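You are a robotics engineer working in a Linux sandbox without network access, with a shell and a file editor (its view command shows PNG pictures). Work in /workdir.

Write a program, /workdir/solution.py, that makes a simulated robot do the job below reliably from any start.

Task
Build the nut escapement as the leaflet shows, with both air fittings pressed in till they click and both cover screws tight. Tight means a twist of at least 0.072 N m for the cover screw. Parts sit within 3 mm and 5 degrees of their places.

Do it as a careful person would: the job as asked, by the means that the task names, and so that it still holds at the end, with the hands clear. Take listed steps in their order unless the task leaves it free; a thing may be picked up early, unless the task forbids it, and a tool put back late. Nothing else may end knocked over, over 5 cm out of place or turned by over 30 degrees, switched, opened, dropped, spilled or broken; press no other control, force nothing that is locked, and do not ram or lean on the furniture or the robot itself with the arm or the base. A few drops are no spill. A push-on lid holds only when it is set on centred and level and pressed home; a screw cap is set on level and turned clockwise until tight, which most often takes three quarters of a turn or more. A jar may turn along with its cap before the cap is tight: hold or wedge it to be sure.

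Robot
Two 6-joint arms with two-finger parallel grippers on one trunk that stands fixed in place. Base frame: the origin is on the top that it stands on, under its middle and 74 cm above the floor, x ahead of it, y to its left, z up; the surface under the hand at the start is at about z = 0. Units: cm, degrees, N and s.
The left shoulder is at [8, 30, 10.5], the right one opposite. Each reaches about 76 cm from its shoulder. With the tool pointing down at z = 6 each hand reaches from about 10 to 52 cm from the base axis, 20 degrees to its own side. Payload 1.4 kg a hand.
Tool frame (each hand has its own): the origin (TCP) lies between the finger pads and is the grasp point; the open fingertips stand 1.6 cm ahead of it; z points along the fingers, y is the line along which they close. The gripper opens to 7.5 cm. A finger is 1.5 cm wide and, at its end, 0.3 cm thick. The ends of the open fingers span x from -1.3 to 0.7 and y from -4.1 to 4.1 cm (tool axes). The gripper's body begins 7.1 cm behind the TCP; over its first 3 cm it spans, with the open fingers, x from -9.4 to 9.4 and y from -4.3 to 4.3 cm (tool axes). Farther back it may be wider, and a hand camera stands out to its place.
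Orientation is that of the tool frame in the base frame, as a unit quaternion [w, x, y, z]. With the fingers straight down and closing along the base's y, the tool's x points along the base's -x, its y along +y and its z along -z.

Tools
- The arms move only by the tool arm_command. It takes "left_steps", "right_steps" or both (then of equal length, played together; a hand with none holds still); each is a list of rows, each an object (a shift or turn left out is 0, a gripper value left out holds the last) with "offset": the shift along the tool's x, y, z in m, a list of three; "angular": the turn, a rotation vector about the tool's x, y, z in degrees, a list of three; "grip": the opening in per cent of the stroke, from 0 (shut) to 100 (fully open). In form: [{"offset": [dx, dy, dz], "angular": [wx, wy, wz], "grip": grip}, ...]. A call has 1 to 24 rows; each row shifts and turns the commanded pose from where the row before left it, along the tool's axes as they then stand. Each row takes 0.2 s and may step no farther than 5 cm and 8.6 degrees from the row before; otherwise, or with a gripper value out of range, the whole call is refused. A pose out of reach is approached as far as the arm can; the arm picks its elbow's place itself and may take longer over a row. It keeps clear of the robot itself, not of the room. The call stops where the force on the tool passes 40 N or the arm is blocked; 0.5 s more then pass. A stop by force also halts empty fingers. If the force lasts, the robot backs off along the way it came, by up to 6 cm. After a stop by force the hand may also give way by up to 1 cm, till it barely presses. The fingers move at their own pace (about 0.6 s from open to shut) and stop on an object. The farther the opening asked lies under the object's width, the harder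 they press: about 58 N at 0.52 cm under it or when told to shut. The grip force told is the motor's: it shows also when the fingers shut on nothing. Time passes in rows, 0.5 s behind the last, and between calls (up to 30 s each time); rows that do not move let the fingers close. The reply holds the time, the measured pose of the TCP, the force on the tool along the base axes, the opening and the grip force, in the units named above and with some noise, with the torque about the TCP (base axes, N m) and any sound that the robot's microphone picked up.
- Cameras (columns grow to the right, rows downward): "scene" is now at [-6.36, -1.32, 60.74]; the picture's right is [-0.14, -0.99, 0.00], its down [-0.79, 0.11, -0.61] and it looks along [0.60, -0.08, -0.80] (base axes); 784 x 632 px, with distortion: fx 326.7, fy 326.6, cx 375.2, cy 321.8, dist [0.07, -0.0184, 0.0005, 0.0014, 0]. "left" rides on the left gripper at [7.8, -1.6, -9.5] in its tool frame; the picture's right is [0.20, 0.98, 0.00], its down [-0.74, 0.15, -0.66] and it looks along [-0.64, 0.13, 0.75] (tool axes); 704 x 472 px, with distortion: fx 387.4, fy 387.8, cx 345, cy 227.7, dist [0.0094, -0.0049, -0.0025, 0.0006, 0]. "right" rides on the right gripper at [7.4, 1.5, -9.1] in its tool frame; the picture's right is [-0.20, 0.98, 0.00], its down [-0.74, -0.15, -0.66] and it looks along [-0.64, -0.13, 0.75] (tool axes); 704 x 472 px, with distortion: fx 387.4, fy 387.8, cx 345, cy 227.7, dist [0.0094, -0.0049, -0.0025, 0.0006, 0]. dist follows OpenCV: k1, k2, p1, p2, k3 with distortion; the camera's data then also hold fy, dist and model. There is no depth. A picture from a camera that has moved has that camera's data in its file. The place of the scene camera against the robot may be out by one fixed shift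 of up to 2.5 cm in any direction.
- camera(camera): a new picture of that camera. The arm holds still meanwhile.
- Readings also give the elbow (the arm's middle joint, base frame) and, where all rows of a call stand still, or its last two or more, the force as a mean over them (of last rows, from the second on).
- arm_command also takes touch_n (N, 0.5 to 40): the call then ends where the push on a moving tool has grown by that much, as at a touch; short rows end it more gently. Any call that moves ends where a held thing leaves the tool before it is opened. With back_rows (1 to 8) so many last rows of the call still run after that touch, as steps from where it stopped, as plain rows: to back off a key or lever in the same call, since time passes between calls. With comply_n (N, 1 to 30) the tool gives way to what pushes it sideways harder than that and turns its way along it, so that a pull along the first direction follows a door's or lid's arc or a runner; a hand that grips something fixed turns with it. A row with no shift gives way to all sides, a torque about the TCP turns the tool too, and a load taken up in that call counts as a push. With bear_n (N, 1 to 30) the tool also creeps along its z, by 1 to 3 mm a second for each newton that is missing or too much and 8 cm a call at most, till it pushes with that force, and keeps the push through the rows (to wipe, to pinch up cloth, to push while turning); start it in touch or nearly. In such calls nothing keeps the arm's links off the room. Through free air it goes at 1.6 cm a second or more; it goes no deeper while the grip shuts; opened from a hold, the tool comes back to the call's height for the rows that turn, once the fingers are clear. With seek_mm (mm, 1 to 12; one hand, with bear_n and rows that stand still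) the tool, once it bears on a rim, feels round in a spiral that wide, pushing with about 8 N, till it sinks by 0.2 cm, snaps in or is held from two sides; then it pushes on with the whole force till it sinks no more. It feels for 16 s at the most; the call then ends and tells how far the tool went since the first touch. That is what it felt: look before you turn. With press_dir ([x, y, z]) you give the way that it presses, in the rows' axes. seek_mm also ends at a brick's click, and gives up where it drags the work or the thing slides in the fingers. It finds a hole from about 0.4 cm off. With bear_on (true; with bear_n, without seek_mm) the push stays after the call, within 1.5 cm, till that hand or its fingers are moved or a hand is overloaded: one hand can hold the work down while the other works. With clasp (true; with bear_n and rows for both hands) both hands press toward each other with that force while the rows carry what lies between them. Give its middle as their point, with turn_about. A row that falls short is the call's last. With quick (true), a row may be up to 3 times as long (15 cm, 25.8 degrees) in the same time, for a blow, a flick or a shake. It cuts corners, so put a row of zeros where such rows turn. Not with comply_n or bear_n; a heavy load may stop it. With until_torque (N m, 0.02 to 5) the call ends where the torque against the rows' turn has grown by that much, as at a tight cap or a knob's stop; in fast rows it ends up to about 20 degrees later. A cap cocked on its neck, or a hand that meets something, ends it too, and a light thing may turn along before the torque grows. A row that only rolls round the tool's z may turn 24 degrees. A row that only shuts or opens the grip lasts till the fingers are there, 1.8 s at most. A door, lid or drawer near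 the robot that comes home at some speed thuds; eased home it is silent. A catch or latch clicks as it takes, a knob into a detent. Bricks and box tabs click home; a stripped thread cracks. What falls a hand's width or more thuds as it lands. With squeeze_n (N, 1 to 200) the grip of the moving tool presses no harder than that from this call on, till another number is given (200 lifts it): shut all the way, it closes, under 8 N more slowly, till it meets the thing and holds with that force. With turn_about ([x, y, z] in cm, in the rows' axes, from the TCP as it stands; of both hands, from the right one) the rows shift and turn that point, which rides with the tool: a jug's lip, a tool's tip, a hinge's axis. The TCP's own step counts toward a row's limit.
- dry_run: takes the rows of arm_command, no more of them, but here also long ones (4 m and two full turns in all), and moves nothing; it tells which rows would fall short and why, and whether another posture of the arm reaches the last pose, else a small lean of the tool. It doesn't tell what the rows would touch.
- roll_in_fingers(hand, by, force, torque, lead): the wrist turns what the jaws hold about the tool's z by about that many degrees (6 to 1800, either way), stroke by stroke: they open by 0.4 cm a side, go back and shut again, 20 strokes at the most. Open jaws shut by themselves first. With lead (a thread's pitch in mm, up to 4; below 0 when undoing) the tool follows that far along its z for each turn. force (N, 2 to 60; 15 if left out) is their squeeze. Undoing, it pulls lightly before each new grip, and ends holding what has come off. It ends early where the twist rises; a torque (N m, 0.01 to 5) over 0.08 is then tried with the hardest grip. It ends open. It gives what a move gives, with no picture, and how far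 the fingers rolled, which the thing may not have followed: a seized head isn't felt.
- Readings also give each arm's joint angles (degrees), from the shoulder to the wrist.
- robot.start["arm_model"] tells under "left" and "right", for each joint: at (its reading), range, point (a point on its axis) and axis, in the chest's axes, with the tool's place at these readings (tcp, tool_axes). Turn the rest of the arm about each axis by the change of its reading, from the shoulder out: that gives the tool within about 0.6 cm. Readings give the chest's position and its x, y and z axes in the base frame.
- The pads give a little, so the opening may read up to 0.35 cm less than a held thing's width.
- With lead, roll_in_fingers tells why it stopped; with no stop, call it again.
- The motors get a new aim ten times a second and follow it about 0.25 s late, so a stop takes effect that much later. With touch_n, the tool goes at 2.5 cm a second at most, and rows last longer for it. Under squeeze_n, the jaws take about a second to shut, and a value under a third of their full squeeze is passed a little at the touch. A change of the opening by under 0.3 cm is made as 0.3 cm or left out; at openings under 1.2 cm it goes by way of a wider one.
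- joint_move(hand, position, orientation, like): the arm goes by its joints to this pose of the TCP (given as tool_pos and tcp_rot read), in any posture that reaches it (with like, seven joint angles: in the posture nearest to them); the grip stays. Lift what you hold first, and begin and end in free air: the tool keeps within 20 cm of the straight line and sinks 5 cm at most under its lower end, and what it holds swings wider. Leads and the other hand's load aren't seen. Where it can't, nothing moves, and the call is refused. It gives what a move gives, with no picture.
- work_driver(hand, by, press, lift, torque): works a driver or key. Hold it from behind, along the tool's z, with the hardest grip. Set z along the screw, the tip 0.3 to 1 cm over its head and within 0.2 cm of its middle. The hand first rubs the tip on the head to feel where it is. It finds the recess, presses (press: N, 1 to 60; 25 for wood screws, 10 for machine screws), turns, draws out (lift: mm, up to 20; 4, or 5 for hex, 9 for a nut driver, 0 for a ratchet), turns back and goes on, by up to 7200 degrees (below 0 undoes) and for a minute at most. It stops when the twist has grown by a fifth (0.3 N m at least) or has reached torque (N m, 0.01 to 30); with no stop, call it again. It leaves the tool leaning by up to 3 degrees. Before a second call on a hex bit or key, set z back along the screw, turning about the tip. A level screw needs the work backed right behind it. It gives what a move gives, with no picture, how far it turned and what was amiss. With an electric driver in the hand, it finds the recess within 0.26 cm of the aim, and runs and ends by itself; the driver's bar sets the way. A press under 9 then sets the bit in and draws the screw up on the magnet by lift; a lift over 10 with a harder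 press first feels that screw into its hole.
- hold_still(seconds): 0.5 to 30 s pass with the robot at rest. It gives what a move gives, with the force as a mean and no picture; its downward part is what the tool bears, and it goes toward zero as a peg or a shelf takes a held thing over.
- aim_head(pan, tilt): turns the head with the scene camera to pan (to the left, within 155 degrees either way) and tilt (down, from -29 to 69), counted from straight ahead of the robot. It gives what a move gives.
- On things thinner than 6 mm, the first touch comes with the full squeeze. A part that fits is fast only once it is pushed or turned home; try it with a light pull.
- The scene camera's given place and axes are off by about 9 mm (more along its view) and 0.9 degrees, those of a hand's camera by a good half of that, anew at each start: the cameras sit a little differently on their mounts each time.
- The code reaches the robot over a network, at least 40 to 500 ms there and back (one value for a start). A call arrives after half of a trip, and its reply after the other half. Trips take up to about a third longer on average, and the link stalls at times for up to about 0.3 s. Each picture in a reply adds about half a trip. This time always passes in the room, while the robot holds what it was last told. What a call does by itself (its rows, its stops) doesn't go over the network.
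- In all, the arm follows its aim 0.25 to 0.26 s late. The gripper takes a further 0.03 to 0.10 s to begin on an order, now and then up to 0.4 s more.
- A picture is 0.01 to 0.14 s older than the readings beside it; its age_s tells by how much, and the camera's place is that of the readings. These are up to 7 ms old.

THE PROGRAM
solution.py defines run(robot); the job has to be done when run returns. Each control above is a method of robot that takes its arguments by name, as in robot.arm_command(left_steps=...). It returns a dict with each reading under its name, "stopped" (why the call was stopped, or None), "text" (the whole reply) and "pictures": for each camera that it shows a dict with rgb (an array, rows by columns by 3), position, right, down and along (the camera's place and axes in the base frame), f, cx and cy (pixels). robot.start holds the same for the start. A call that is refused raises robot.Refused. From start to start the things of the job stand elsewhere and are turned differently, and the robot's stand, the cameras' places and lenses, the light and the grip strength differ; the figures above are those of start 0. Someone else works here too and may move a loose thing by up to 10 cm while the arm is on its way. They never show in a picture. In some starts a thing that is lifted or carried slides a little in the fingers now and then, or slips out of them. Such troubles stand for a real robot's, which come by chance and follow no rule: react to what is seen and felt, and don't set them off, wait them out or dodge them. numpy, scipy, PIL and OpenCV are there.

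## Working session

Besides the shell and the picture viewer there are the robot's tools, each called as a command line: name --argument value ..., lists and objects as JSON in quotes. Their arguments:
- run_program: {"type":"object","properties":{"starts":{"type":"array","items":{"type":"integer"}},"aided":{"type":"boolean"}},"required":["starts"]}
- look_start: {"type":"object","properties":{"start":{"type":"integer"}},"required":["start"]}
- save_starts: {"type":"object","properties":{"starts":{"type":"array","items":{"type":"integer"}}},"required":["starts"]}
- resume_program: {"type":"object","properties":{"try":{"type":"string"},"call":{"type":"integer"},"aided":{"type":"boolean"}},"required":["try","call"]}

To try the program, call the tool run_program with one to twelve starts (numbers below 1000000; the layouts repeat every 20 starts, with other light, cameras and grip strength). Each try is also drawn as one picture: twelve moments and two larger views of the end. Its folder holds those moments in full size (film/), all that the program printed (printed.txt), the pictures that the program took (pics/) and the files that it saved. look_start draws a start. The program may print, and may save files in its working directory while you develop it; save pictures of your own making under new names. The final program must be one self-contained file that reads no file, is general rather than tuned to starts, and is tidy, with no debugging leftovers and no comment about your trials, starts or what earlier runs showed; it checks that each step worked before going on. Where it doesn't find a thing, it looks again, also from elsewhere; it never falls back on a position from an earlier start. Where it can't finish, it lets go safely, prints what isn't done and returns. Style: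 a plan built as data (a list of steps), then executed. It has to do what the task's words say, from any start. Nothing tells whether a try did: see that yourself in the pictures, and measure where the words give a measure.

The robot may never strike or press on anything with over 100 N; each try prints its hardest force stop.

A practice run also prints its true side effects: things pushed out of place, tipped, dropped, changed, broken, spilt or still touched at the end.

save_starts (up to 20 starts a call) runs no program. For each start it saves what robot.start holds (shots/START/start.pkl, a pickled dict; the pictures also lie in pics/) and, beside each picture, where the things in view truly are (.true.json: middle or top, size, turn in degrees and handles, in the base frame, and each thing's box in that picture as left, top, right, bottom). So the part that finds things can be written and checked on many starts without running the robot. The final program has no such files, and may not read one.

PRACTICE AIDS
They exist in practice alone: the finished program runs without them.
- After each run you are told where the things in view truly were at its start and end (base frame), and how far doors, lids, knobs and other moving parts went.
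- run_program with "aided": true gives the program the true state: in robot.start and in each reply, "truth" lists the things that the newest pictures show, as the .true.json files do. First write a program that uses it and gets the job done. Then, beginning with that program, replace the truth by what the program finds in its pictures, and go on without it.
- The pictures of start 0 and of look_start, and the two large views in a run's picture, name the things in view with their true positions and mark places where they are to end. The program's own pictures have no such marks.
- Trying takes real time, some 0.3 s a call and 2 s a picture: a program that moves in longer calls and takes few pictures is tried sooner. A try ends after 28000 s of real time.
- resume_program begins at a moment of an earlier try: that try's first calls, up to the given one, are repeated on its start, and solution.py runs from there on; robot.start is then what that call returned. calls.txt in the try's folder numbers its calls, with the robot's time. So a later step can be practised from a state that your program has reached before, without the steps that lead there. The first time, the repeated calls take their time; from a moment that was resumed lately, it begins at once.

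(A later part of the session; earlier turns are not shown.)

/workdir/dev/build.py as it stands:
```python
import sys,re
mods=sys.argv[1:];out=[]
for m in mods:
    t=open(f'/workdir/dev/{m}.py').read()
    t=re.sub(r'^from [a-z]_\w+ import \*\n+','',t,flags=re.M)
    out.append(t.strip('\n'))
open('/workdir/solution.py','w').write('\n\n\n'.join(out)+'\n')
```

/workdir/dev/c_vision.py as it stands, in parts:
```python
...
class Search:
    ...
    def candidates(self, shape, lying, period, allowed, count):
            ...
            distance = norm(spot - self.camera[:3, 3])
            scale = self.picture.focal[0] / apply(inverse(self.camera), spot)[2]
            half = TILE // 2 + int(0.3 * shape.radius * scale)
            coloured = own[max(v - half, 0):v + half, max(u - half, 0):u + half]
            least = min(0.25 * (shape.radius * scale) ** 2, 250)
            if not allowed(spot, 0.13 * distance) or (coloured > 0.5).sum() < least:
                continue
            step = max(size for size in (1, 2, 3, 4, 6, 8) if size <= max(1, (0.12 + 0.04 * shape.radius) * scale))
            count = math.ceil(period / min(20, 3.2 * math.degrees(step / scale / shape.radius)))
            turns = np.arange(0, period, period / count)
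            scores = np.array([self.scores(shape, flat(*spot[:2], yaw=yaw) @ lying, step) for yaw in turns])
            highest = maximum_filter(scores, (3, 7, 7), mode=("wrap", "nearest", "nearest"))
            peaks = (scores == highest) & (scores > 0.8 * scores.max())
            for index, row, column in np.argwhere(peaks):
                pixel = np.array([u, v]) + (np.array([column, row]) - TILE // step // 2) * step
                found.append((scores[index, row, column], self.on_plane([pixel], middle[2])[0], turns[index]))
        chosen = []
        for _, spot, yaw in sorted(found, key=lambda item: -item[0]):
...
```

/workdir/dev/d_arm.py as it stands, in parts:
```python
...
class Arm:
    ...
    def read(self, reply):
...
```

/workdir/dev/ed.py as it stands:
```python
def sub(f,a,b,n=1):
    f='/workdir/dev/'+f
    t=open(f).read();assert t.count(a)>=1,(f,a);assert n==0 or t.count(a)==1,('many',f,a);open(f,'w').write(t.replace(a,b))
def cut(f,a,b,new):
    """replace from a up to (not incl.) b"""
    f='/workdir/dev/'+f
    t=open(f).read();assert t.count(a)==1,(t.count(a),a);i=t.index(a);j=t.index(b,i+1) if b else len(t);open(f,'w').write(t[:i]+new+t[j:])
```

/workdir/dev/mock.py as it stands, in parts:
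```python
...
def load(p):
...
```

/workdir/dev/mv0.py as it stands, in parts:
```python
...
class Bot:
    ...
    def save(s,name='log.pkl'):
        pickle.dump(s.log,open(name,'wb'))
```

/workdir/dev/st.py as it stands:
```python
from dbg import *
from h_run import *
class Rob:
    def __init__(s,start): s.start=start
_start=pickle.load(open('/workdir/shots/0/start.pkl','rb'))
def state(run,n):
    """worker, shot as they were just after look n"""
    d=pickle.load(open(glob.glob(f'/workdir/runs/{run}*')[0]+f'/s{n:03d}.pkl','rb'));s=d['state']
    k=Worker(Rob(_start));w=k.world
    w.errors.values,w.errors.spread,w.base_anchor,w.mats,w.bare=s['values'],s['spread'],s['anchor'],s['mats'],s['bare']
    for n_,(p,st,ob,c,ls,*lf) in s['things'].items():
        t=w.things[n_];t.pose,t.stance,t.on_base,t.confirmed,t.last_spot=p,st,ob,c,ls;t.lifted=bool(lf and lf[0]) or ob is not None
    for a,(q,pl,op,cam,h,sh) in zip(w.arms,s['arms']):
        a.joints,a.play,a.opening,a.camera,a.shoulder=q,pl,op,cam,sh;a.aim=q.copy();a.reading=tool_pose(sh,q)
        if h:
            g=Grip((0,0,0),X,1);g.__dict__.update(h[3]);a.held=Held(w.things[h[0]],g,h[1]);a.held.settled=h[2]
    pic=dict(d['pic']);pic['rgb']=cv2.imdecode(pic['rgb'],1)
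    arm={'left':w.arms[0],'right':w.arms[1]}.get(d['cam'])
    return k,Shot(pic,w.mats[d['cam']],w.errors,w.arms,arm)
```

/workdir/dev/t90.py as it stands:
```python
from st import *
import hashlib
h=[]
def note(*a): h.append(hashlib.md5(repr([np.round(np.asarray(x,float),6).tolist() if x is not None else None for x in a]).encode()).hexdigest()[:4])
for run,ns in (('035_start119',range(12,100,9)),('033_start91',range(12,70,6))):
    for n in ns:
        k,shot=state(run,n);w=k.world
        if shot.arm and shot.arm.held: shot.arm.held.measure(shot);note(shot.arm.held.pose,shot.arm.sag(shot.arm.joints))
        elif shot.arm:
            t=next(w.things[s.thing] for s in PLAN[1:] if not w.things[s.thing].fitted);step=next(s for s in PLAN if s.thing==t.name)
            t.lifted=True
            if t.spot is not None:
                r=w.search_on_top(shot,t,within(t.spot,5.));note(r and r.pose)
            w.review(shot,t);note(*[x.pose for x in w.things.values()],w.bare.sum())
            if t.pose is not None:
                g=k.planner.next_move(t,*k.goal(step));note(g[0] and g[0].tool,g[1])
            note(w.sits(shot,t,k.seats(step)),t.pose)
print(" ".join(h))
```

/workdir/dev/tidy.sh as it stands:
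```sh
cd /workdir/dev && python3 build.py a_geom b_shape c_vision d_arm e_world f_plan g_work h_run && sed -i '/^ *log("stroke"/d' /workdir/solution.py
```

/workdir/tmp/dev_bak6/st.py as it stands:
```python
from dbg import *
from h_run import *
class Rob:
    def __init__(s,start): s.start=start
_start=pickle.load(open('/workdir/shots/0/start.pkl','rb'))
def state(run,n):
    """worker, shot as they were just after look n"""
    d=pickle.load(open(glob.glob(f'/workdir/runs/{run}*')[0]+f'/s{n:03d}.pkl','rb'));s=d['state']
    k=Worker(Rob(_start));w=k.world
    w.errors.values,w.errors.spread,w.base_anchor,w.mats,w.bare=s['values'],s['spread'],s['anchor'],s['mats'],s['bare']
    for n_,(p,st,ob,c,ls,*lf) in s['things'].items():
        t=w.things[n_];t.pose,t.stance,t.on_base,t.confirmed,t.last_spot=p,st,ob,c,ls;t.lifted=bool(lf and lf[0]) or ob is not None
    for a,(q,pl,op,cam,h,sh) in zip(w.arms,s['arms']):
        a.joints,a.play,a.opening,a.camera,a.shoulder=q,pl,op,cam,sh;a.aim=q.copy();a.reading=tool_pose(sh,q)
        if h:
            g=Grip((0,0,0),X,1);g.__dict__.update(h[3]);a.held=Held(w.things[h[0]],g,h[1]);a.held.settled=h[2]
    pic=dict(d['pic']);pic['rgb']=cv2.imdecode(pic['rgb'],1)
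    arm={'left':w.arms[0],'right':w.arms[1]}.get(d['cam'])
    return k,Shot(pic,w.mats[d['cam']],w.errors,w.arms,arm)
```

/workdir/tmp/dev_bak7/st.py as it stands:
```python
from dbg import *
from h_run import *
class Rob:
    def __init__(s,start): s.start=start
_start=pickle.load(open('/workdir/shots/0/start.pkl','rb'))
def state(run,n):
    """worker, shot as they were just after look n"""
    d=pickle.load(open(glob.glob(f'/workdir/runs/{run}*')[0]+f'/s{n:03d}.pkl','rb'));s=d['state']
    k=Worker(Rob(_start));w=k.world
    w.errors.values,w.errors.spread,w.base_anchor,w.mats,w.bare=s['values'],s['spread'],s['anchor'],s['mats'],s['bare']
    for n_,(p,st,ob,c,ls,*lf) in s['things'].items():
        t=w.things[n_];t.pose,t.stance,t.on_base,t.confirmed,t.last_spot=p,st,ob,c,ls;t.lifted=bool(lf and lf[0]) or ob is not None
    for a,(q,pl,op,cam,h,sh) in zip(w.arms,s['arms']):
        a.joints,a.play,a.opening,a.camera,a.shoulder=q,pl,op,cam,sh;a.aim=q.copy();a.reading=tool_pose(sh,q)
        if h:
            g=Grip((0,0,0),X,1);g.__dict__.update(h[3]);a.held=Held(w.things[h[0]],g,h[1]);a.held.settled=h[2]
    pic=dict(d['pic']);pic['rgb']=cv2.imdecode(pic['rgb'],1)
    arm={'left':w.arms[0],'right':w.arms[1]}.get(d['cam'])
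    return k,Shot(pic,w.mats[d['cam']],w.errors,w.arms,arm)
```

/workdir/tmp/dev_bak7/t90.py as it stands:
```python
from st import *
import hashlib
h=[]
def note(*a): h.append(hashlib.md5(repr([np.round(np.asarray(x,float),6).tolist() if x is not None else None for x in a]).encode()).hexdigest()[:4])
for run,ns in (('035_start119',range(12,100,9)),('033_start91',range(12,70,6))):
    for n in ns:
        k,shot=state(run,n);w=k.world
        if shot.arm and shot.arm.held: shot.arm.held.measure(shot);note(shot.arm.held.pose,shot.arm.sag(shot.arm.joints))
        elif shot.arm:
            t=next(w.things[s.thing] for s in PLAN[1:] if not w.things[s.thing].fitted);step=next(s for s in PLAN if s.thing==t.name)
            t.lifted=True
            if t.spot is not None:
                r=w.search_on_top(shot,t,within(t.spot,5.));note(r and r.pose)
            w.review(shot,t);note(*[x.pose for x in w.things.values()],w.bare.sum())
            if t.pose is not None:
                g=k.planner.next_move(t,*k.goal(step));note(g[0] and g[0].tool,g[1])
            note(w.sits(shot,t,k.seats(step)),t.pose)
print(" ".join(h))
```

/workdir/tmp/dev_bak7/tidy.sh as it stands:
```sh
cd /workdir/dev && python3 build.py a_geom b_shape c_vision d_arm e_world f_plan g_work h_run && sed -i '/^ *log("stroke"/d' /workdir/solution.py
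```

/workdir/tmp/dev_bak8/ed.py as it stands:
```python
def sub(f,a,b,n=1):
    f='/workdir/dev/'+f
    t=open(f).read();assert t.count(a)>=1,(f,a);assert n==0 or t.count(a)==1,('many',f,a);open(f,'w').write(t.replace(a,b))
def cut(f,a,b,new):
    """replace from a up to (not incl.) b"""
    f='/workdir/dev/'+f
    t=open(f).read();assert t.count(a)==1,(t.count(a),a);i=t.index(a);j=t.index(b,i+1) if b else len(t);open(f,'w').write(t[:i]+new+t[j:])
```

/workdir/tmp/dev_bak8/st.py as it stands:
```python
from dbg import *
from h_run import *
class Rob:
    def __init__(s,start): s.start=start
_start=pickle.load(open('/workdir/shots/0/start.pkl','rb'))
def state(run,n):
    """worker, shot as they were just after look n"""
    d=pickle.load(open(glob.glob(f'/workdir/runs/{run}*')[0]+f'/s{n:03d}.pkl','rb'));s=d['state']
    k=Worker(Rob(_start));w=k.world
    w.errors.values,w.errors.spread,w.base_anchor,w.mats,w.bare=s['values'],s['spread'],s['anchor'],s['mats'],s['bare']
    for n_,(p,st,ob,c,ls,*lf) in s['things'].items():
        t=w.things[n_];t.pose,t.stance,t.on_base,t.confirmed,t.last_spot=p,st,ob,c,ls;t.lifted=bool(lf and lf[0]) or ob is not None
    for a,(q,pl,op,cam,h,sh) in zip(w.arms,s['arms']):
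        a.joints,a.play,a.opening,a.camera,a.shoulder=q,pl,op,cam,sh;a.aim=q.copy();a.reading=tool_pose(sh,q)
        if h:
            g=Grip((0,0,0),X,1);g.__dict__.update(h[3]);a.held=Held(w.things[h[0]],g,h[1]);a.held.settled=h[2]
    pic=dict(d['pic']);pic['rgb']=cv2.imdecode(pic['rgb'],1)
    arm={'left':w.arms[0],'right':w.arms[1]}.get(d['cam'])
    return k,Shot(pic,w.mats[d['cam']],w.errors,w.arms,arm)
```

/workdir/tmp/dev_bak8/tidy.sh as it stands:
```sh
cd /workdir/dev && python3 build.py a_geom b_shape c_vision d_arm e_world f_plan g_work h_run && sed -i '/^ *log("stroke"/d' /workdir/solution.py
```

```bash
cd /workdir/dev; sed -i 's/^def note.*/def note(*a): h.append((run,n,sys._getframe(1).f_lineno,[None if x is None else np.asarray(x,float) for x in a]))/; s/^print(" ".join(h))/pickle.dump(h,open(sys.argv[1],"wb"))/; s/range(12,100,9)/()/' t90.py; cp t90.py ../tmp/dev_bak7/; python3 t90.py /workdir/tmp/new.pkl & (cd ../tmp/dev_bak7; python3 t90.py /workdir/tmp/old.pkl); wait; python3 - <<'E'
import pickle,numpy as np
A,B=(pickle.load(open(f'/workdir/tmp/{x}.pkl','rb')) for x in('old','new'))
print(len(A),len(B))
for a,b in zip(A,B):
    d=[(i,'None' if x is None or y is None else float(np.abs(x-y).max())) for i,(x,y) in enumerate(zip(a[3],b[3])) if (x is None)!=(y is None) or x is not None and np.abs(x-y).max()>0]
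    if d: print(a[:3],d)
E
```

```text
Traceback (most recent call last):
  File "/workdir/tmp/dev_bak7/t90.py", line 13, in <module>
    r=w.search_on_top(shot,t,within(t.spot,5.));note(r and r.pose)
                                                ~~~~^^^^^^^^^^^^^^
  File "/workdir/tmp/dev_bak7/t90.py", line 4, in note
    def note(*a): h.append((run,n,sys._getframe(1).f_lineno,[None if x is None else np.asarray(x,float) for x in a]))
                                  ^^^
NameError: name 'sys' is not defined. Did you forget to import 'sys'?
Traceback (most recent call last):
  File "/workdir/dev/t90.py", line 13, in <module>
    r=w.search_on_top(shot,t,within(t.spot,5.));note(r and r.pose)
                                                ~~~~^^^^^^^^^^^^^^
  File "/workdir/dev/t90.py", line 4, in note
    def note(*a): h.append((run,n,sys._getframe(1).f_lineno,[None if x is None else np.asarray(x,float) for x in a]))
                                  ^^^
NameError: name 'sys' is not defined. Did you forget to import 'sys'?
Traceback (most recent call last):
  File "<stdin>", line 2, in <module>
  File "<stdin>", line 2, in <genexpr>
FileNotFoundError: [Errno 2] No such file or directory: '/workdir/tmp/old.pkl'
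```

```bash
cd /workdir/dev; sed -i 's/^import hashlib/import sys/' t90.py; cp t90.py ../tmp/dev_bak7/; python3 t90.py /workdir/tmp/new.pkl & (cd ../tmp/dev_bak7; python3 t90.py /workdir/tmp/old.pkl); wait; python3 - <<'E'
import pickle,numpy as np
A,B=(pickle.load(open(f'/workdir/tmp/{x}.pkl','rb')) for x in('old','new'))
print(len(A),len(B))
for a,b in zip(A,B):
    d=[(i,'None' if x is None or y is None else float(np.abs(x-y).max())) for i,(x,y) in enumerate(zip(a[3],b[3])) if (x is None)!=(y is None) or x is not None and np.abs(x-y).max()>0]
    if d: print(a[:3],d)
E
```

```text
34 34
('033_start91', 18, 14) [(4, 0.00022633846657617307), (10, 0.06692263710098345), (19, 2.0)]
('033_start91', 24, 13) [(0, 1.999964439439658)]
('033_start91', 66, 14) [(15, 0.023799878356133064)]
```

```bash
cd /workdir/dev; grep -n "set(" [a-h]_*.py | cut -c1-130; sed -i 's/range(12,70,6)/(18,24,66)/' t90.py; cp t90.py ../tmp/dev_bak7/; export PYTHONHASHSEED=0; python3 t90.py /workdir/tmp/new.pkl & (cd ../tmp/dev_bak7; python3 t90.py /workdir/tmp/old.pkl); wait; python3 - <<'E'
import pickle,numpy as np
A,B=(pickle.load(open(f'/workdir/tmp/{x}.pkl','rb')) for x in('old','new'))
print(len(A),len(B))
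for a,b in zip(A,B):
    d=[(i,'None' if x is None or y is None else float(np.abs(x-y).max())) for i,(x,y) in enumerate(zip(a[3],b[3])) if (x is None)!=(y is None) or x is not None and np.abs(x-y).max()>0]
    if d: print(a[:3],d)
E
```

```text
c_vision.py:162:        parts = [inner, 1 - outer] + [inner[colours == colour] for colour in set(colours)]
c_vision.py:310:        indices = [COLOUR_INDEX[colour] for colour in set(shape.skin[2])]
12 12
('033_start91', 18, 14) [(4, 0.00022633846657617307), (10, 0.06692263710098345), (19, 2.0)]
('033_start91', 24, 13) [(0, 1.999964439439658)]
('033_start91', 66, 14) [(15, 0.023799878356133064)]
```

```bash
cd /workdir/dev; python3 - <<'E'
from ed import *
sub('c_vision.py',"count = math.ceil(period / min(20, 3.2 * math.degrees(step / scale / shape.radius)))\n            turns = np.arange(0, period, period / count)","spacing = min(20, 3.2 * math.degrees(step / scale / shape.radius))\n            turns = np.arange(0, period, period / math.ceil(period / spacing))")
import ast,collections
def fn(p):
    out={}
    for c in ast.walk(ast.parse(open(p).read())):
        if isinstance(c,(ast.ClassDef,ast.Module)):
            for f in c.body:
                if isinstance(f,ast.FunctionDef): out[getattr(c,'name',''),f.name]=f
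    return out
st=lambda f:collections.Counter(n.id for n in ast.walk(f) if isinstance(n,ast.Name) and isinstance(n.ctx,ast.Store))
for m in 'a_geom b_shape c_vision d_arm e_world f_plan g_work h_run'.split():
    O,N=fn(f'../tmp/dev_bak7/{m}.py'),fn(f'{m}.py')
    for k in N:
        old={n.id for n in ast.walk(O[k]) if isinstance(n,ast.Name)}|{a.arg for a in O[k].args.args}
        both=set(st(N[k])-st(O[k]))&old
        if both: print(m,k,both)
E
sed -i 's/(18,24,66)/range(12,70,6)/' t90.py; cp t90.py ../tmp/dev_bak7/; python3 t90.py /workdir/tmp/new.pkl & (cd ../tmp/dev_bak7; python3 t90.py /workdir/tmp/old.pkl); wait; python3 - <<'E'
import pickle,numpy as np
A,B=(pickle.load(open(f'/workdir/tmp/{x}.pkl','rb')) for x in('old','new'))
print(len(A),len(B))
for a,b in zip(A,B):
    d=[(i,'None' if x is None or y is None else float(np.abs(x-y).max())) for i,(x,y) in enumerate(zip(a[3],b[3])) if (x is None)!=(y is None) or x is not None and np.abs(x-y).max()>0]
    if d: print(a[:3],d)
E
```

```text
f_plan ('', 'grasps_of') {'axes'}
f_plan ('Planner', 'strain') {'costs'}
f_plan ('Planner', 'open_spots') {'space'}
34 34
```

```bash
cd /workdir/dev; sh tidy.sh; cp ../solution.py ../tmp/tidy1.py; rm -rf ../tmp/dev_bak8; cp -r /workdir/dev ../tmp/dev_bak8; cd ../tmp; python3 -c "
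import sys;sys.path.insert(0,'..');import solution;print(len(solution.PLAN))"; grep -c "DBG\|truth\| log(" ../solution.py; grep -n -A3 'missed = 0 if' ../solution.py
```

```text
13
0
2521:            missed = 0 if arm.opening > 0.55 else missed + 1
2522-            if missed > 4:
2523-                if left > THREAD - 0.1:
2524-                    thing.forget()
```

run_program --starts '[120,122,125,126,128,129,131,132,134,136,138,139]'

```text
start 120: the program ran to its end; ended at 1764 s after 1028 calls; force stops 0; side effects: none; picture: runs/037_start120/film.png
truly, at the start (base frame, cm): brass wear plate middle [17.9, 16.2, 1.6], turned -98.0 degrees; track rail middle [24.3, 15.3, 1.7], turned -98.0 degrees; track rail middle [28.9, 14.7, 1.7], turned -98.0 degrees; amber cover middle [42.0, 30.3, 0.9], turned -54.0 degrees; white shuttle middle [19.1, 2.0, 1.4], turned 161.0 degrees; red guide middle [23.4, -27.8, 0.9], turned 132.0 degrees; orange sensor middle [44.5, -17.3, 2.6], turned -162.0 degrees; air fitting middle [21.3, -20.1, 0.6], turned 36.0 degrees; air fitting middle [53.6, -32.5, 0.6], turned -136.0 degrees; cover screw middle [45.5, -25.2, 2.4], turned -88.0 degrees; cover screw middle [45.6, -29.6, 2.4], turned -88.0 degrees; fitting stand middle [38.0, -31.5, 1.2], turned -90.0 degrees; screw holder middle [45.6, -27.4, 1.3], turned -88.0 degrees; cover rest middle [38.3, 21.3, 0.6], turned -100.0 degrees; plate rest middle [22.4, 15.6, 0.6], turned -98.0 degrees; escapement base middle [32.8, -7.8, 2.2], turned -90.0 degrees
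truly, at the end (base frame, cm): brass wear plate middle [29.5, -5.0, 2.2], turned -90.0 degrees; track rail middle [27.9, -5.0, 3.1], turned -90.0 degrees; amber cover middle [29.5, -5.0, 4.5], turned -90.0 degrees; white shuttle middle [30.8, -12.3, 3.2], turned -90.0 degrees; red guide middle [30.3, -14.6, 2.7], turned 90.0 degrees; air cylinder middle [36.1, -12.2, 3.2], turned -91.0 degrees; orange sensor middle [29.5, -7.7, 6.2], turned -149.0 degrees; air fitting middle [36.2, -12.2, 5.2], turned 32.0 degrees; air fitting middle [38.8, -12.3, 5.2], turned -108.0 degrees; cover screw middle [31.2, -5.0, 2.8], turned -147.0 degrees; cover screw middle [27.9, -5.0, 2.8], turned -131.0 degrees; fitting stand middle [38.0, -31.5, 1.2], turned -90.0 degrees; screw holder middle [45.6, -27.7, 1.3], turned -87.0 degrees; plate rest middle [22.3, 15.6, 0.6], turned -98.0 degrees; cover rest middle [38.3, 21.3, 0.6], turned -100.0 degrees; escapement base middle [32.8, -7.8, 2.2], turned -90.0 degrees
Setback: the second rail slipped out of the fingers.
The escapement is built.

start 122: the program ran to its end; ended at 1670 s after 986 calls; force stops 0; side effects: none; picture: runs/037_start122/film.png
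truly, at the start (base frame, cm): brass wear plate middle [25.2, 20.4, 1.6], turned -89.0 degrees; track rail middle [31.7, 20.6, 1.7], turned -89.0 degrees; track rail middle [36.3, 20.6, 1.7], turned -89.0 degrees; amber cover middle [44.0, 14.9, 1.8], turned -92.0 degrees; white shuttle middle [33.2, -40.2, 1.4], turned -141.0 degrees; red guide middle [12.4, -21.4, 0.9], turned -47.0 degrees; air cylinder middle [15.7, 1.8, 1.4], turned 81.0 degrees; orange sensor middle [26.7, -21.3, 2.6], turned 105.0 degrees; air fitting middle [17.4, -28.6, 0.6], turned -117.0 degrees; air fitting middle [19.0, -18.8, 0.6], turned -5.0 degrees; cover screw middle [47.4, -23.0, 2.4], turned -101.0 degrees; cover screw middle [46.6, -27.3, 2.4], turned -101.0 degrees; fitting stand middle [38.0, -26.5, 1.2], turned -90.0 degrees; screw holder middle [47.0, -25.2, 1.3], turned -101.0 degrees; cover rest middle [46.4, 20.1, 0.6], turned -97.0 degrees; plate rest middle [29.7, 20.5, 0.6], turned -89.0 degrees
truly, at the end (base frame, cm): brass wear plate middle [29.5, 0.0, 2.2], turned -90.0 degrees; track rail middle [31.2, 0.0, 3.1], turned -90.0 degrees; track rail middle [27.9, 0.0, 3.1], turned -90.0 degrees; amber cover middle [29.5, 0.0, 4.5], turned -90.0 degrees; white shuttle middle [30.8, -7.3, 3.2], turned -90.0 degrees; red guide middle [30.3, -9.6, 2.7], turned 90.0 degrees; air cylinder middle [36.1, -7.3, 3.2], turned -91.0 degrees; orange sensor middle [29.5, -2.6, 6.2], turned 60.0 degrees; air fitting middle [36.2, -7.3, 5.2], turned 52.0 degrees; air fitting middle [38.8, -7.3, 5.2], turned -82.0 degrees; cover screw middle [31.2, 0.0, 2.8], turned -98.0 degrees; cover screw middle [27.9, 0.0, 2.8], turned -129.0 degrees; fitting stand middle [38.0, -26.5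, 1.2], turned -90.0 degrees; plate rest middle [29.7, 20.5, 0.6], turned -89.0 degrees; screw holder middle [47.1, -25.2, 1.3], turned -101.0 degrees; cover rest middle [46.4, 20.1, 0.6], turned -97.0 degrees
The escapement is built.

start 125: the program ran to its end; ended at 1543 s after 881 calls; force stops 0; side effects: none; picture: runs/037_start125/film.png
truly, at the start (base frame, cm): brass wear plate middle [19.1, 8.3, 1.6], turned -72.0 degrees; track rail middle [25.2, 10.3, 1.7], turned -72.0 degrees; track rail middle [29.6, 11.7, 1.7], turned -72.0 degrees; amber cover middle [50.1, 24.4, 0.9], turned 18.0 degrees; white shuttle middle [27.5, -27.8, 1.4], turned -136.0 degrees; red guide middle [30.5, -42.6, 0.9], turned -137.0 degrees; air cylinder middle [13.1, -14.9, 1.4], turned -142.0 degrees; orange sensor middle [19.3, -19.5, 2.6], turned -12.0 degrees; air fitting middle [44.3, -35.7, 0.6], turned 81.0 degrees; air fitting middle [19.5, -34.8, 0.6], turned -42.0 degrees; cover screw middle [45.8, -26.0, 2.4], turned -85.0 degrees; cover screw middle [46.2, -30.3, 2.4], turned -85.0 degrees; fitting stand middle [38.0, -31.5, 1.2], turned -90.0 degrees; screw holder middle [46.0, -28.1, 1.3], turned -85.0 degrees; cover rest middle [46.5, 15.5, 0.6], turned -90.0 degrees; bench screwdriver middle [45.5, -10.6, 1.5], turned -90.0 degrees
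truly, at the end (base frame, cm): brass wear plate middle [29.6, -5.0, 2.2], turned -90.0 degrees; track rail middle [27.9, -5.0, 3.1], turned -90.0 degrees; amber cover middle [29.5, -5.0, 4.5], turned -90.0 degrees; white shuttle middle [30.8, -12.3, 3.2], turned -90.0 degrees; red guide middle [30.3, -14.6, 2.7], turned -90.0 degrees; air cylinder middle [36.1, -12.3, 3.2], turned -90.0 degrees; orange sensor middle [29.4, -7.6, 6.2], turned -166.0 degrees; air fitting middle [38.8, -12.3, 5.2], turned -68.0 degrees; air fitting middle [36.2, -12.3, 5.2], turned -61.0 degrees; cover screw middle [31.2, -5.0, 2.8], turned -144.0 degrees; cover screw middle [27.9, -5.0, 2.8], turned -99.0 degrees; fitting stand middle [38.0, -31.5, 1.2], turned -90.0 degrees; screw holder middle [46.0, -28.2, 1.3], turned -85.0 degrees; plate rest middle [23.3, 9.7, 0.6], turned -72.0 degrees; cover rest middle [46.5, 15.5, 0.6], turned -90.0 degrees; escapement base middle [32.8, -7.7, 2.2], turned -90.0 degrees
The escapement is built.

start 126: the program ran to its end; ended at 2105 s after 1056 calls; force stops 0; side effects: none; picture: runs/037_start126/film.png
truly, at the start (base frame, cm): brass wear plate middle [20.9, 15.0, 1.6], turned -83.0 degrees; track rail middle [27.4, 15.7, 1.7], turned -83.0 degrees; track rail middle [31.9, 16.3, 1.7], turned -83.0 degrees; amber cover middle [43.4, 23.3, 2.1], turned 98.0 degrees; white shuttle middle [34.4, -42.2, 1.4], turned 178.0 degrees; red guide middle [18.8, -21.7, 0.9], turned -142.0 degrees; air cylinder middle [23.2, -35.1, 1.4], turned -140.0 degrees; orange sensor middle [56.2, -26.0, 2.6], turned 129.0 degrees; air fitting middle [20.8, -28.4, 0.6], turned -178.0 degrees; air fitting middle [27.6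, -16.0, 0.6], turned 11.0 degrees; cover screw middle [44.1, -21.0, 2.4], turned -89.0 degrees; cover screw middle [44.2, -25.4, 2.4], turned -89.0 degrees; fitting stand middle [38.0, -26.5, 1.2], turned -90.0 degrees; cover rest middle [43.1, 25.6, 0.6], turned -117.0 degrees; screw holder middle [44.1, -23.2, 1.3], turned -89.0 degrees; plate rest middle [25.4, 15.5, 0.6], turned -83.0 degrees
truly, at the end (base frame, cm): brass wear plate middle [29.5, 0.0, 2.2], turned -90.0 degrees; track rail middle [27.9, 0.0, 3.1], turned -90.0 degrees; track rail middle [31.1, 0.0, 3.1], turned -90.0 degrees; amber cover middle [29.5, 0.0, 4.5], turned -90.0 degrees; white shuttle middle [30.8, -7.3, 3.2], turned -89.0 degrees; red guide middle [30.3, -9.6, 2.7], turned -90.0 degrees; air cylinder middle [36.1, -7.3, 3.2], turned -90.0 degrees; orange sensor middle [29.5, -2.7, 6.2], turned 161.0 degrees; air fitting middle [38.8, -7.3, 5.2], turned 37.0 degrees; air fitting middle [36.2, -7.3, 5.2], turned -104.0 degrees; cover screw middle [31.2, 0.0, 2.8], turned -132.0 degrees; cover screw middle [27.9, 0.0, 2.8], turned -82.0 degrees; fitting stand middle [38.0, -26.5, 1.2], turned -90.0 degrees; cover rest middle [43.1, 25.6, 0.6], turned -117.0 degrees; plate rest middle [25.4, 15.5, 0.6], turned -83.0 degrees; screw holder middle [44.1, -23.2, 1.3], turned -88.0 degrees
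Setback: the first fitting is nowhere to be found where it can be grasped.
The escapement is built.

start 128: the program ran to its end; ended at 1699 s after 964 calls; force stops 0; side effects: none; picture: runs/037_start128/film.png
truly, at the start (base frame, cm): brass wear plate middle [20.7, 23.1, 1.6], turned -104.0 degrees; track rail middle [27.0, 21.5, 1.7], turned -104.0 degrees; track rail middle [31.5, 20.4, 1.7], turned -104.0 degrees; amber cover middle [53.8, 37.3, 0.9], turned 88.0 degrees; white shuttle middle [28.3, -38.9, 1.4], turned -85.0 degrees; red guide middle [14.0, 0.9, 0.9], turned 147.0 degrees; air cylinder middle [13.0, -13.3, 1.4], turned 137.0 degrees; orange sensor middle [54.9, -25.3, 2.6], turned -100.0 degrees; air fitting middle [20.0, -6.8, 0.6], turned 45.0 degrees; air fitting middle [31.1, -26.4, 0.6], turned -165.0 degrees; cover screw middle [45.7, -12.9, 2.4], turned -84.0 degrees; cover screw middle [46.1, -17.3, 2.4], turned -84.0 degrees; fitting stand middle [38.0, -21.5, 1.2], turned -90.0 degrees; cover rest middle [48.1, 29.2, 0.6], turned -126.0 degrees; screw holder middle [45.9, -15.1, 1.3], turned -84.0 degrees; plate rest middle [25.1, 22.0, 0.6], turned -104.0 degrees
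truly, at the end (base frame, cm): brass wear plate middle [29.5, 5.0, 2.2], turned -90.0 degrees; track rail middle [27.8, 5.0, 3.1], turned -90.0 degrees; track rail middle [31.1, 5.0, 3.1], turned -90.0 degrees; amber cover middle [29.5, 4.9, 4.5], turned -90.0 degrees; white shuttle middle [30.8, -2.3, 3.2], turned -89.0 degrees; red guide middle [30.3, -4.6, 2.7], turned 90.0 degrees; air cylinder middle [36.1, -2.2, 3.2], turned -90.0 degrees; orange sensor middle [29.5, 2.3, 6.2], turned -65.0 degrees; air fitting middle [36.2, -2.2, 5.2], turned -59.0 degrees; air fitting middle [38.8, -2.2, 5.2], turned 76.0 degrees; cover screw middle [31.2, 5.0, 2.8], turned -148.0 degrees; cover screw middle [27.9, 5.0, 2.8], turned -124.0 degrees; plate rest middle [25.1, 22.0, 0.6], turned -104.0 degrees; fitting stand middle [38.0, -21.5, 1.2], turned -90.0 degrees; cover rest middle [48.1, 29.2, 0.6], turned -126.0 degrees; screw holder middle [46.0, -15.1, 1.3], turned -85.0 degrees
Setback: the fingers missed the cover.
The escapement is built.

start 129: the program ran to its end; ended at 1819 s after 896 calls; force stops 0; side effects: none; picture: runs/037_start129/film.png
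truly, at the start (base frame, cm): brass wear plate middle [26.4, 31.1, 1.6], turned -125.0 degrees; track rail middle [31.7, 27.3, 1.7], turned -125.0 degrees; track rail middle [35.5, 24.7, 1.7], turned -125.0 degrees; amber cover middle [44.2, 41.3, 0.9], turned -106.0 degrees; white shuttle middle [17.8, -2.0, 1.4], turned 135.0 degrees; red guide middle [18.6, 15.9, 0.9], turned -60.0 degrees; air cylinder middle [26.6, -10.3, 1.4], turned -20.0 degrees; orange sensor middle [52.5, -15.8, 2.6], turned -114.0 degrees; air fitting middle [31.6, -14.1, 0.6], turned 99.0 degrees; air fitting middle [28.8, -25.5, 0.6], turned 23.0 degrees; cover screw middle [44.6, -13.1, 2.4], turned -80.0 degrees; cover screw middle [45.4, -17.4, 2.4], turned -80.0 degrees; cover rest middle [44.8, 31.2, 0.6], turned -101.0 degrees; plate rest middle [30.1, 28.5, 0.6], turned -125.0 degrees; fitting stand middle [38.0, -16.5, 1.2], turned -90.0 degrees; screw holder middle [45.0, -15.3, 1.3], turned -80.0 degrees
truly, at the end (base frame, cm): brass wear plate middle [29.5, 10.0, 2.2], turned 90.0 degrees; track rail middle [27.8, 10.0, 3.1], turned 90.0 degrees; track rail middle [31.2, 10.0, 3.1], turned 90.0 degrees; amber cover middle [29.6, 9.9, 4.5], turned -90.0 degrees; white shuttle middle [30.8, 2.7, 3.2], turned -90.0 degrees; red guide middle [30.3, 0.4, 2.7], turned -90.0 degrees; air cylinder middle [36.1, 2.7, 3.2], turned -90.0 degrees; orange sensor middle [29.6, 7.4, 6.2], turned -32.0 degrees; air fitting middle [38.8, 2.7, 5.2], turned -63.0 degrees; air fitting middle [36.2, 2.7, 5.2], turned 93.0 degrees; cover screw middle [31.2, 10.0, 2.8], turned -151.0 degrees; cover screw middle [27.9, 10.0, 2.8], turned 164.0 degrees; plate rest middle [30.1, 28.5, 0.6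], turned -125.0 degrees; cover rest middle [44.8, 31.2, 0.6], turned -101.0 degrees; fitting stand middle [38.0, -16.5, 1.2], turned -90.0 degrees; screw holder middle [44.9, -15.3, 1.3], turned -80.0 degrees
The escapement is built.

start 131: the program ran to its end; ended at 1039 s after 550 calls; force stops 1, the hardest at 40 N; side effects: none; picture: runs/037_start131/film.png
truly, at the start (base frame, cm): track rail middle [25.2, 36.2, 1.7], turned -125.0 degrees; track rail middle [29.0, 33.5, 1.7], turned -125.0 degrees; amber cover middle [45.5, 42.2, 1.8], turned 179.0 degrees; white shuttle middle [12.8, 12.3, 1.4], turned 27.0 degrees; red guide middle [11.1, 3.8, 0.9], turned 176.0 degrees; air cylinder middle [42.7, -25.2, 1.4], turned -106.0 degrees; orange sensor middle [44.1, 1.9, 2.6], turned -76.0 degrees; air fitting middle [13.3, -9.2, 0.6], turned 66.0 degrees; air fitting middle [14.4, -21.8, 0.6], turned 114.0 degrees; cover screw middle [41.6, -9.0, 2.4], turned -110.0 degrees; cover screw middle [40.1, -13.1, 2.4], turned -110.0 degrees; bench screwdriver middle [43.5, 19.1, 1.5], turned -75.0 degrees; cover rest middle [43.4, 37.8, 0.6], turned -86.0 degrees; plate rest middle [23.6, 37.3, 0.6], turned -125.0 degrees; screw holder middle [40.9, -11.1, 1.3], turned -110.0 degrees; fitting stand middle [33.0, -11.5, 1.2], turned -90.0 degrees
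truly, at the end (base frame, cm): brass wear plate middle [24.5, 15.0, 2.2], turned 90.0 degrees; track rail middle [22.8, 15.0, 3.1], turned 90.0 degrees; track rail middle [26.1, 15.0, 3.1], turned 90.0 degrees; amber cover middle [45.5, 42.2, 1.8], turned 179.0 degrees; white shuttle middle [25.8, 7.6, 3.2], turned -90.0 degrees; red guide middle [25.3, 5.4, 2.7], turned 90.0 degrees; air cylinder middle [31.1, 7.7, 3.2], turned -90.0 degrees; orange sensor middle [44.1, 1.9, 2.6], turned -76.0 degrees; air fitting middle [13.3, -9.2, 0.6], turned 66.0 degrees; air fitting middle [14.4, -21.8, 0.6], turned 114.0 degrees; cover screw middle [41.6, -9.0, 2.4], turned -110.0 degrees; cover screw middle [40.1, -13.1, 2.4], turned -110.0 degrees; plate rest middle [23.6, 37.3, 0.6], turned -125.0 degrees; cover rest middle [43.4, 37.8, 0.6], turned -86.0 degrees; bench screwdriver middle [43.5, 19.1, 1.5], turned -75.0 degrees; escapement base middle [27.8, 12.2, 2.2], turned -90.0 degrees
Setback: the plate slipped out of the fingers.
Setback: the left arm was stopped.
Setback: the first fitting is nowhere to be found where it can be grasped.
Setback: the first fitting is nowhere to be found where it can be grasped.
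Setback: the first fitting is nowhere to be found where it can be grasped.
Not done: first fitting, second fitting, cover, first screw, second screw, sensor.

start 132: the program ran to its end; ended at 1872 s after 948 calls; force stops 0; side effects: none; picture: runs/037_start132/film.png
truly, at the start (base frame, cm): brass wear plate middle [14.0, 14.0, 1.6], turned -115.0 degrees; track rail middle [19.9, 11.3, 1.7], turned -115.0 degrees; track rail middle [24.1, 9.3, 1.7], turned -115.0 degrees; amber cover middle [39.3, 18.6, 1.7], turned 65.0 degrees; white shuttle middle [30.2, -47.9, 1.4], turned 175.0 degrees; red guide middle [16.6, -5.8, 0.9], turned -141.0 degrees; air cylinder middle [25.2, -30.4, 1.4], turned -113.0 degrees; orange sensor middle [48.5, -18.9, 2.6], turned -160.0 degrees; air fitting middle [53.5, -10.4, 0.6], turned 31.0 degrees; air fitting middle [35.0, -40.2, 0.6], turned 93.0 degrees; cover screw middle [49.0, -27.6, 2.4], turned -94.0 degrees; cover screw middle [48.6, -32.0, 2.4], turned -94.0 degrees; fitting stand middle [38.0, -31.5, 1.2], turned -90.0 degrees; screw holder middle [48.8, -29.8, 1.3], turned -94.0 degrees; cover rest middle [33.8, 13.4, 0.6], turned -100.0 degrees; escapement base middle [32.8, -7.8, 2.2], turned -90.0 degrees
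truly, at the end (base frame, cm): brass wear plate middle [29.5, -5.0, 2.2], turned -90.0 degrees; track rail middle [31.2, -5.0, 3.1], turned -90.0 degrees; track rail middle [27.8, -5.0, 3.1], turned -90.0 degrees; amber cover middle [29.5, -5.0, 4.5], turned -90.0 degrees; white shuttle middle [30.8, -12.3, 3.2], turned -90.0 degrees; red guide middle [30.3, -14.6, 2.7], turned 90.0 degrees; air cylinder middle [36.1, -12.3, 3.2], turned -90.0 degrees; orange sensor middle [29.5, -7.7, 6.2], turned -120.0 degrees; air fitting middle [36.2, -12.3, 5.2], turned -72.0 degrees; air fitting middle [38.8, -12.3, 5.2], turned -103.0 degrees; fitting stand middle [38.0, -31.5, 1.2], turned -90.0 degrees; screw holder middle [49.3, -29.8, 1.3], turned -98.0 degrees; plate rest middle [18.1, 12.1, 0.6], turned -115.0 degrees; cover rest middle [33.8, 13.4, 0.6], turned -101.0 degrees; escapement base middle [32.8, -7.8, 2.2], turned -90.0 degrees
Setback: the cover slipped out of the fingers.
The escapement is built.

start 134: the program ran to its end; ended at 1625 s after 880 calls; force stops 0; side effects: none; picture: runs/037_start134/film.png
truly, at the start (base frame, cm): brass wear plate middle [18.0, 41.7, 1.6], turned -69.0 degrees; track rail middle [24.1, 44.0, 1.7], turned -69.0 degrees; track rail middle [28.4, 45.7, 1.7], turned -69.0 degrees; amber cover middle [45.7, 53.5, 1.8], turned -118.0 degrees; white shuttle middle [14.5, 7.7, 1.4], turned 39.0 degrees; red guide middle [52.4, -14.0, 0.9], turned -43.0 degrees; air cylinder middle [12.4, -5.9, 1.4], turned 54.0 degrees; orange sensor middle [28.9, 5.0, 2.6], turned -9.0 degrees; air fitting middle [20.6, 20.7, 0.6], turned 168.0 degrees; air fitting middle [32.8, 0.8, 0.6], turned -89.0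 degrees; cover screw middle [45.4, -2.6, 2.4], turned -94.0 degrees; plate rest middle [22.2, 43.3, 0.6], turned -69.0 degrees; fitting stand middle [38.0, -1.5, 1.2], turned -90.0 degrees; cover rest middle [43.4, 48.0, 0.6], turned -99.0 degrees; screw holder middle [45.5, -0.4, 1.3], turned -94.0 degrees; escapement base middle [32.8, 22.2, 2.2], turned -90.0 degrees
truly, at the end (base frame, cm): brass wear plate middle [29.5, 25.0, 2.2], turned 90.0 degrees; track rail middle [31.2, 25.0, 3.1], turned -90.0 degrees; track rail middle [27.8, 25.0, 3.1], turned 90.0 degrees; amber cover middle [29.5, 25.0, 4.5], turned -90.0 degrees; white shuttle middle [30.8, 17.7, 3.2], turned -89.0 degrees; red guide middle [30.3, 15.4, 2.7], turned -90.0 degrees; air cylinder middle [36.1, 17.8, 3.2], turned -90.0 degrees; orange sensor middle [29.5, 22.4, 6.2], turned 51.0 degrees; air fitting middle [36.2, 17.8, 5.2], turned 56.0 degrees; air fitting middle [38.8, 17.8, 5.2], turned 61.0 degrees; cover screw middle [31.2, 25.0, 2.8], turned 159.0 degrees; cover screw middle [27.9, 25.0, 2.8], turned 138.0 degrees; plate rest middle [22.2, 43.3, 0.6], turned -69.0 degrees; cover rest middle [43.4, 48.0, 0.6], turned -99.0 degrees; escapement base middle [32.8, 22.2, 2.2], turned -90.0 degrees; bench screwdriver middle [46.3, 21.6, 1.5], turned -78.0 degrees
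The escapement is built.

start 136: the program ran to its end; ended at 1982 s after 998 calls; force stops 0; side effects: none; picture: runs/037_start136/film.png
truly, at the start (base frame, cm): brass wear plate middle [14.6, 23.5, 1.6], turned -89.0 degrees; track rail middle [21.0, 23.6, 1.7], turned -89.0 degrees; track rail middle [25.6, 23.7, 1.7], turned -89.0 degrees; amber cover middle [37.4, 33.0, 1.5], turned -57.0 degrees; white shuttle middle [35.4, -42.9, 1.4], turned -98.0 degrees; red guide middle [21.3, -19.8, 0.9], turned -135.0 degrees; air cylinder middle [22.7, -37.5, 1.4], turned 98.0 degrees; orange sensor middle [27.3, -18.3, 2.6], turned 169.0 degrees; air fitting middle [13.0, 2.3, 0.6], turned 162.0 degrees; air fitting middle [38.1, -13.8, 0.6], turned 36.0 degrees; cover screw middle [40.4, -23.5, 2.4], turned -84.0 degrees; cover screw middle [40.8, -27.9, 2.4], turned -84.0 degrees; screw holder middle [40.6, -25.7, 1.3], turned -84.0 degrees; fitting stand middle [33.0, -26.5, 1.2], turned -90.0 degrees; cover rest middle [36.8, 23.4, 0.6], turned -62.0 degrees; plate rest middle [19.0, 23.6, 0.6], turned -89.0 degrees
truly, at the end (base frame, cm): brass wear plate middle [24.5, 0.0, 2.2], turned -90.0 degrees; track rail middle [22.8, 0.0, 3.1], turned -90.0 degrees; amber cover middle [24.5, 0.0, 4.5], turned -90.0 degrees; white shuttle middle [25.8, -7.3, 3.2], turned -89.0 degrees; red guide middle [25.3, -9.6, 2.7], turned -90.0 degrees; air cylinder middle [31.1, -7.2, 3.2], turned -90.0 degrees; orange sensor middle [24.5, -2.7, 6.2], turned 131.0 degrees; air fitting middle [33.8, -7.2, 5.2], turned -90.0 degrees; air fitting middle [31.2, -7.2, 5.2], turned -150.0 degrees; cover screw middle [26.2, 0.0, 2.8], turned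 -145.0 degrees; cover screw middle [22.9, 0.0, 2.8], turned -110.0 degrees; plate rest middle [19.0, 23.6, 0.6], turned -89.0 degrees; fitting stand middle [33.0, -26.5, 1.2], turned -90.0 degrees; cover rest middle [36.8, 23.4, 0.6], turned -62.0 degrees; screw holder middle [40.8, -25.7, 1.3], turned -84.0 degrees
Setback: the first fitting slipped out of the fingers.
The escapement is built.

start 138: the program ran to its end; ended at 1935 s after 1002 calls; force stops 0; side effects: none; picture: runs/037_start138/film.png
truly, at the start (base frame, cm): brass wear plate middle [14.8, 45.1, 1.6], turned -83.0 degrees; track rail middle [21.3, 45.9, 1.7], turned -83.0 degrees; track rail middle [25.8, 46.5, 1.7], turned -83.0 degrees; amber cover middle [33.4, 48.6, 2.1], turned 73.0 degrees; white shuttle middle [30.4, 1.3, 1.4], turned 139.0 degrees; red guide middle [47.2, -11.4, 0.9], turned -86.0 degrees; air cylinder middle [18.3, 5.3, 1.4], turned 167.0 degrees; orange sensor middle [21.4, 18.1, 2.6], turned -104.0 degrees; air fitting middle [39.2, -14.1, 0.6], turned 164.0 degrees; air fitting middle [23.7, -10.7, 0.6], turned -68.0 degrees; cover screw middle [44.8, 2.9, 2.4], turned -72.0 degrees; cover screw middle [46.2, -1.3, 2.4], turned -72.0 degrees; bench screwdriver middle [46.3, 23.6, 1.5], turned -86.0 degrees; escapement base middle [32.8, 22.2, 2.2], turned -90.0 degrees; leaflet middle [64.0, 21.4, 13.3], turned -98.0 degrees; cover rest middle [34.6, 51.9, 0.6], turned -107.0 degrees
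truly, at the end (base frame, cm): brass wear plate middle [29.5, 25.0, 2.2], turned 90.0 degrees; track rail middle [31.2, 25.0, 3.1], turned 90.0 degrees; track rail middle [27.9, 25.0, 3.1], turned 90.0 degrees; amber cover middle [29.5, 25.0, 4.5], turned -90.0 degrees; white shuttle middle [30.8, 17.7, 3.2], turned -89.0 degrees; red guide middle [30.3, 15.4, 2.7], turned -90.0 degrees; air cylinder middle [36.1, 17.8, 3.2], turned -90.0 degrees; orange sensor middle [29.6, 22.4, 6.2], turned -19.0 degrees; air fitting middle [38.8, 17.8, 5.2], turned 171.0 degrees; air fitting middle [36.2, 17.8, 5.2], turned -124.0 degrees; cover screw middle [31.2, 25.0, 2.8], turned -162.0 degrees; cover screw middle [27.9, 25.0, 2.8], turned 169.0 degrees; plate rest middle [19.3, 45.6, 0.6], turned -83.0 degrees; cover rest middle [34.6, 51.9, 0.6], turned -107.0 degrees; escapement base middle [32.7, 22.2, 2.2], turned -90.0 degrees; bench screwdriver middle [46.3, 23.6, 1.5], turned -86.0 degrees
Setback: the second screw doesn't go down.
The escapement is built.

start 139: the program ran to its end; ended at 1575 s after 893 calls; force stops 0; side effects: none; picture: runs/037_start139/film.png
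truly, at the start (base frame, cm): brass wear plate middle [15.3, 22.1, 1.6], turned -82.0 degrees; track rail middle [21.7, 23.1, 1.7], turned -82.0 degrees; track rail middle [26.2, 23.7, 1.7], turned -82.0 degrees; amber cover middle [38.1, 26.8, 0.9], turned -103.0 degrees; white shuttle middle [17.1, -21.0, 1.4], turned -39.0 degrees; red guide middle [25.5, -20.2, 0.9], turned -115.0 degrees; air cylinder middle [37.6, -38.6, 1.4], turned 70.0 degrees; orange sensor middle [40.5, -31.9, 2.6], turned 18.0 degrees; air fitting middle [15.3, -29.8, 0.6], turned 162.0 degrees; air fitting middle [15.6, -6.4, 0.6], turned 106.0 degrees; cover screw middle [41.9, -19.5, 2.4], turned -94.0 degrees; cover screw middle [41.6, -23.9, 2.4], turned -94.0 degrees; fitting stand middle [33.0, -26.5, 1.2], turned -90.0 degrees; screw holder middle [41.8, -21.7, 1.3], turned -94.0 degrees; cover rest middle [43.2, 18.8, 0.6], turned -56.0 degrees; plate rest middle [19.7, 22.8, 0.6], turned -82.0 degrees
truly, at the end (base frame, cm): brass wear plate middle [24.5, 0.0, 2.2], turned -90.0 degrees; track rail middle [22.8, 0.0, 3.1], turned -90.0 degrees; track rail middle [26.2, 0.0, 3.1], turned -90.0 degrees; amber cover middle [24.5, 0.0, 4.5], turned -90.0 degrees; white shuttle middle [25.8, -7.3, 3.2], turned -90.0 degrees; red guide middle [25.3, -9.6, 2.7], turned -90.0 degrees; air cylinder middle [31.1, -7.2, 3.2], turned -90.0 degrees; orange sensor middle [24.4, -2.7, 6.2], turned 111.0 degrees; air fitting middle [31.2, -7.2, 5.2], turned -83.0 degrees; air fitting middle [33.8, -7.2, 5.2], turned -99.0 degrees; cover screw middle [26.2, 0.0, 2.8], turned -114.0 degrees; cover screw middle [22.9, 0.0, 2.8], turned -82.0 degrees; fitting stand middle [33.0, -26.5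, 1.2], turned -90.0 degrees; plate rest middle [19.7, 22.8, 0.6], turned -82.0 degrees; screw holder middle [42.0, -21.7, 1.3], turned -97.0 degrees; cover rest middle [43.2, 18.8, 0.6], turned -56.0 degrees
Setback: the first fitting can't be seated as it is held.
The escapement is built.
```

```bash
cd /workdir; ls runs/037_start131 runs/037_start132/film; ls runs/037_start131/pics | wc -l; ls runs/037_start131/pics | tail -4; ls -d runs/*start11 runs/*start31 runs/*start51 runs/*start91 2>/dev/null | tr '\n' ' '; grep -n "stop\|force" runs/037_start131/calls.txt | head -3 | cut -c1-200; sed -n 100,103p runs/037_start131/calls.txt | cut -c1-200
python3 - <<'E'
from PIL import Image
import glob
a=Image.open('/workdir/runs/037_start132/film.png');f=sorted(glob.glob('/workdir/runs/037_start132/pics/*_[lr]*.png'))
b=Image.open(f[-1]).rotate(180);c=Image.open(sorted(glob.glob('/workdir/runs/037_start132/film/*'))[-1]);print(f[-1],c.size)
im=Image.new('RGB',(1340,472));im.paste(b,(0,0));im.paste(a.crop((0,600,640,1000)),(704,0));im.save('/workdir/tmp/a.png')
E
```

```text
runs/037_start131:
calls.txt
film
film.png
pics
printed.txt
solution.py

runs/037_start132/film:
00_0s.png
01_57s.png
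02_122s.png
03_191s.png
04_297s.png
05_450s.png
06_619s.png
07_848s.png
08_1050s.png
09_1303s.png
10_1529s.png
11_1872s.png
258
592_left.json
592_left.png
595_left.json
595_left.png
runs/007_start31 runs/025_start51 runs/027_start51 runs/033_start91 100 189.6 s arm_command
101 190.8 s arm_command
102 191.9 s arm_command
103 193.1 s arm_command
/workdir/runs/037_start132/pics/997_right.png (640, 400)
```

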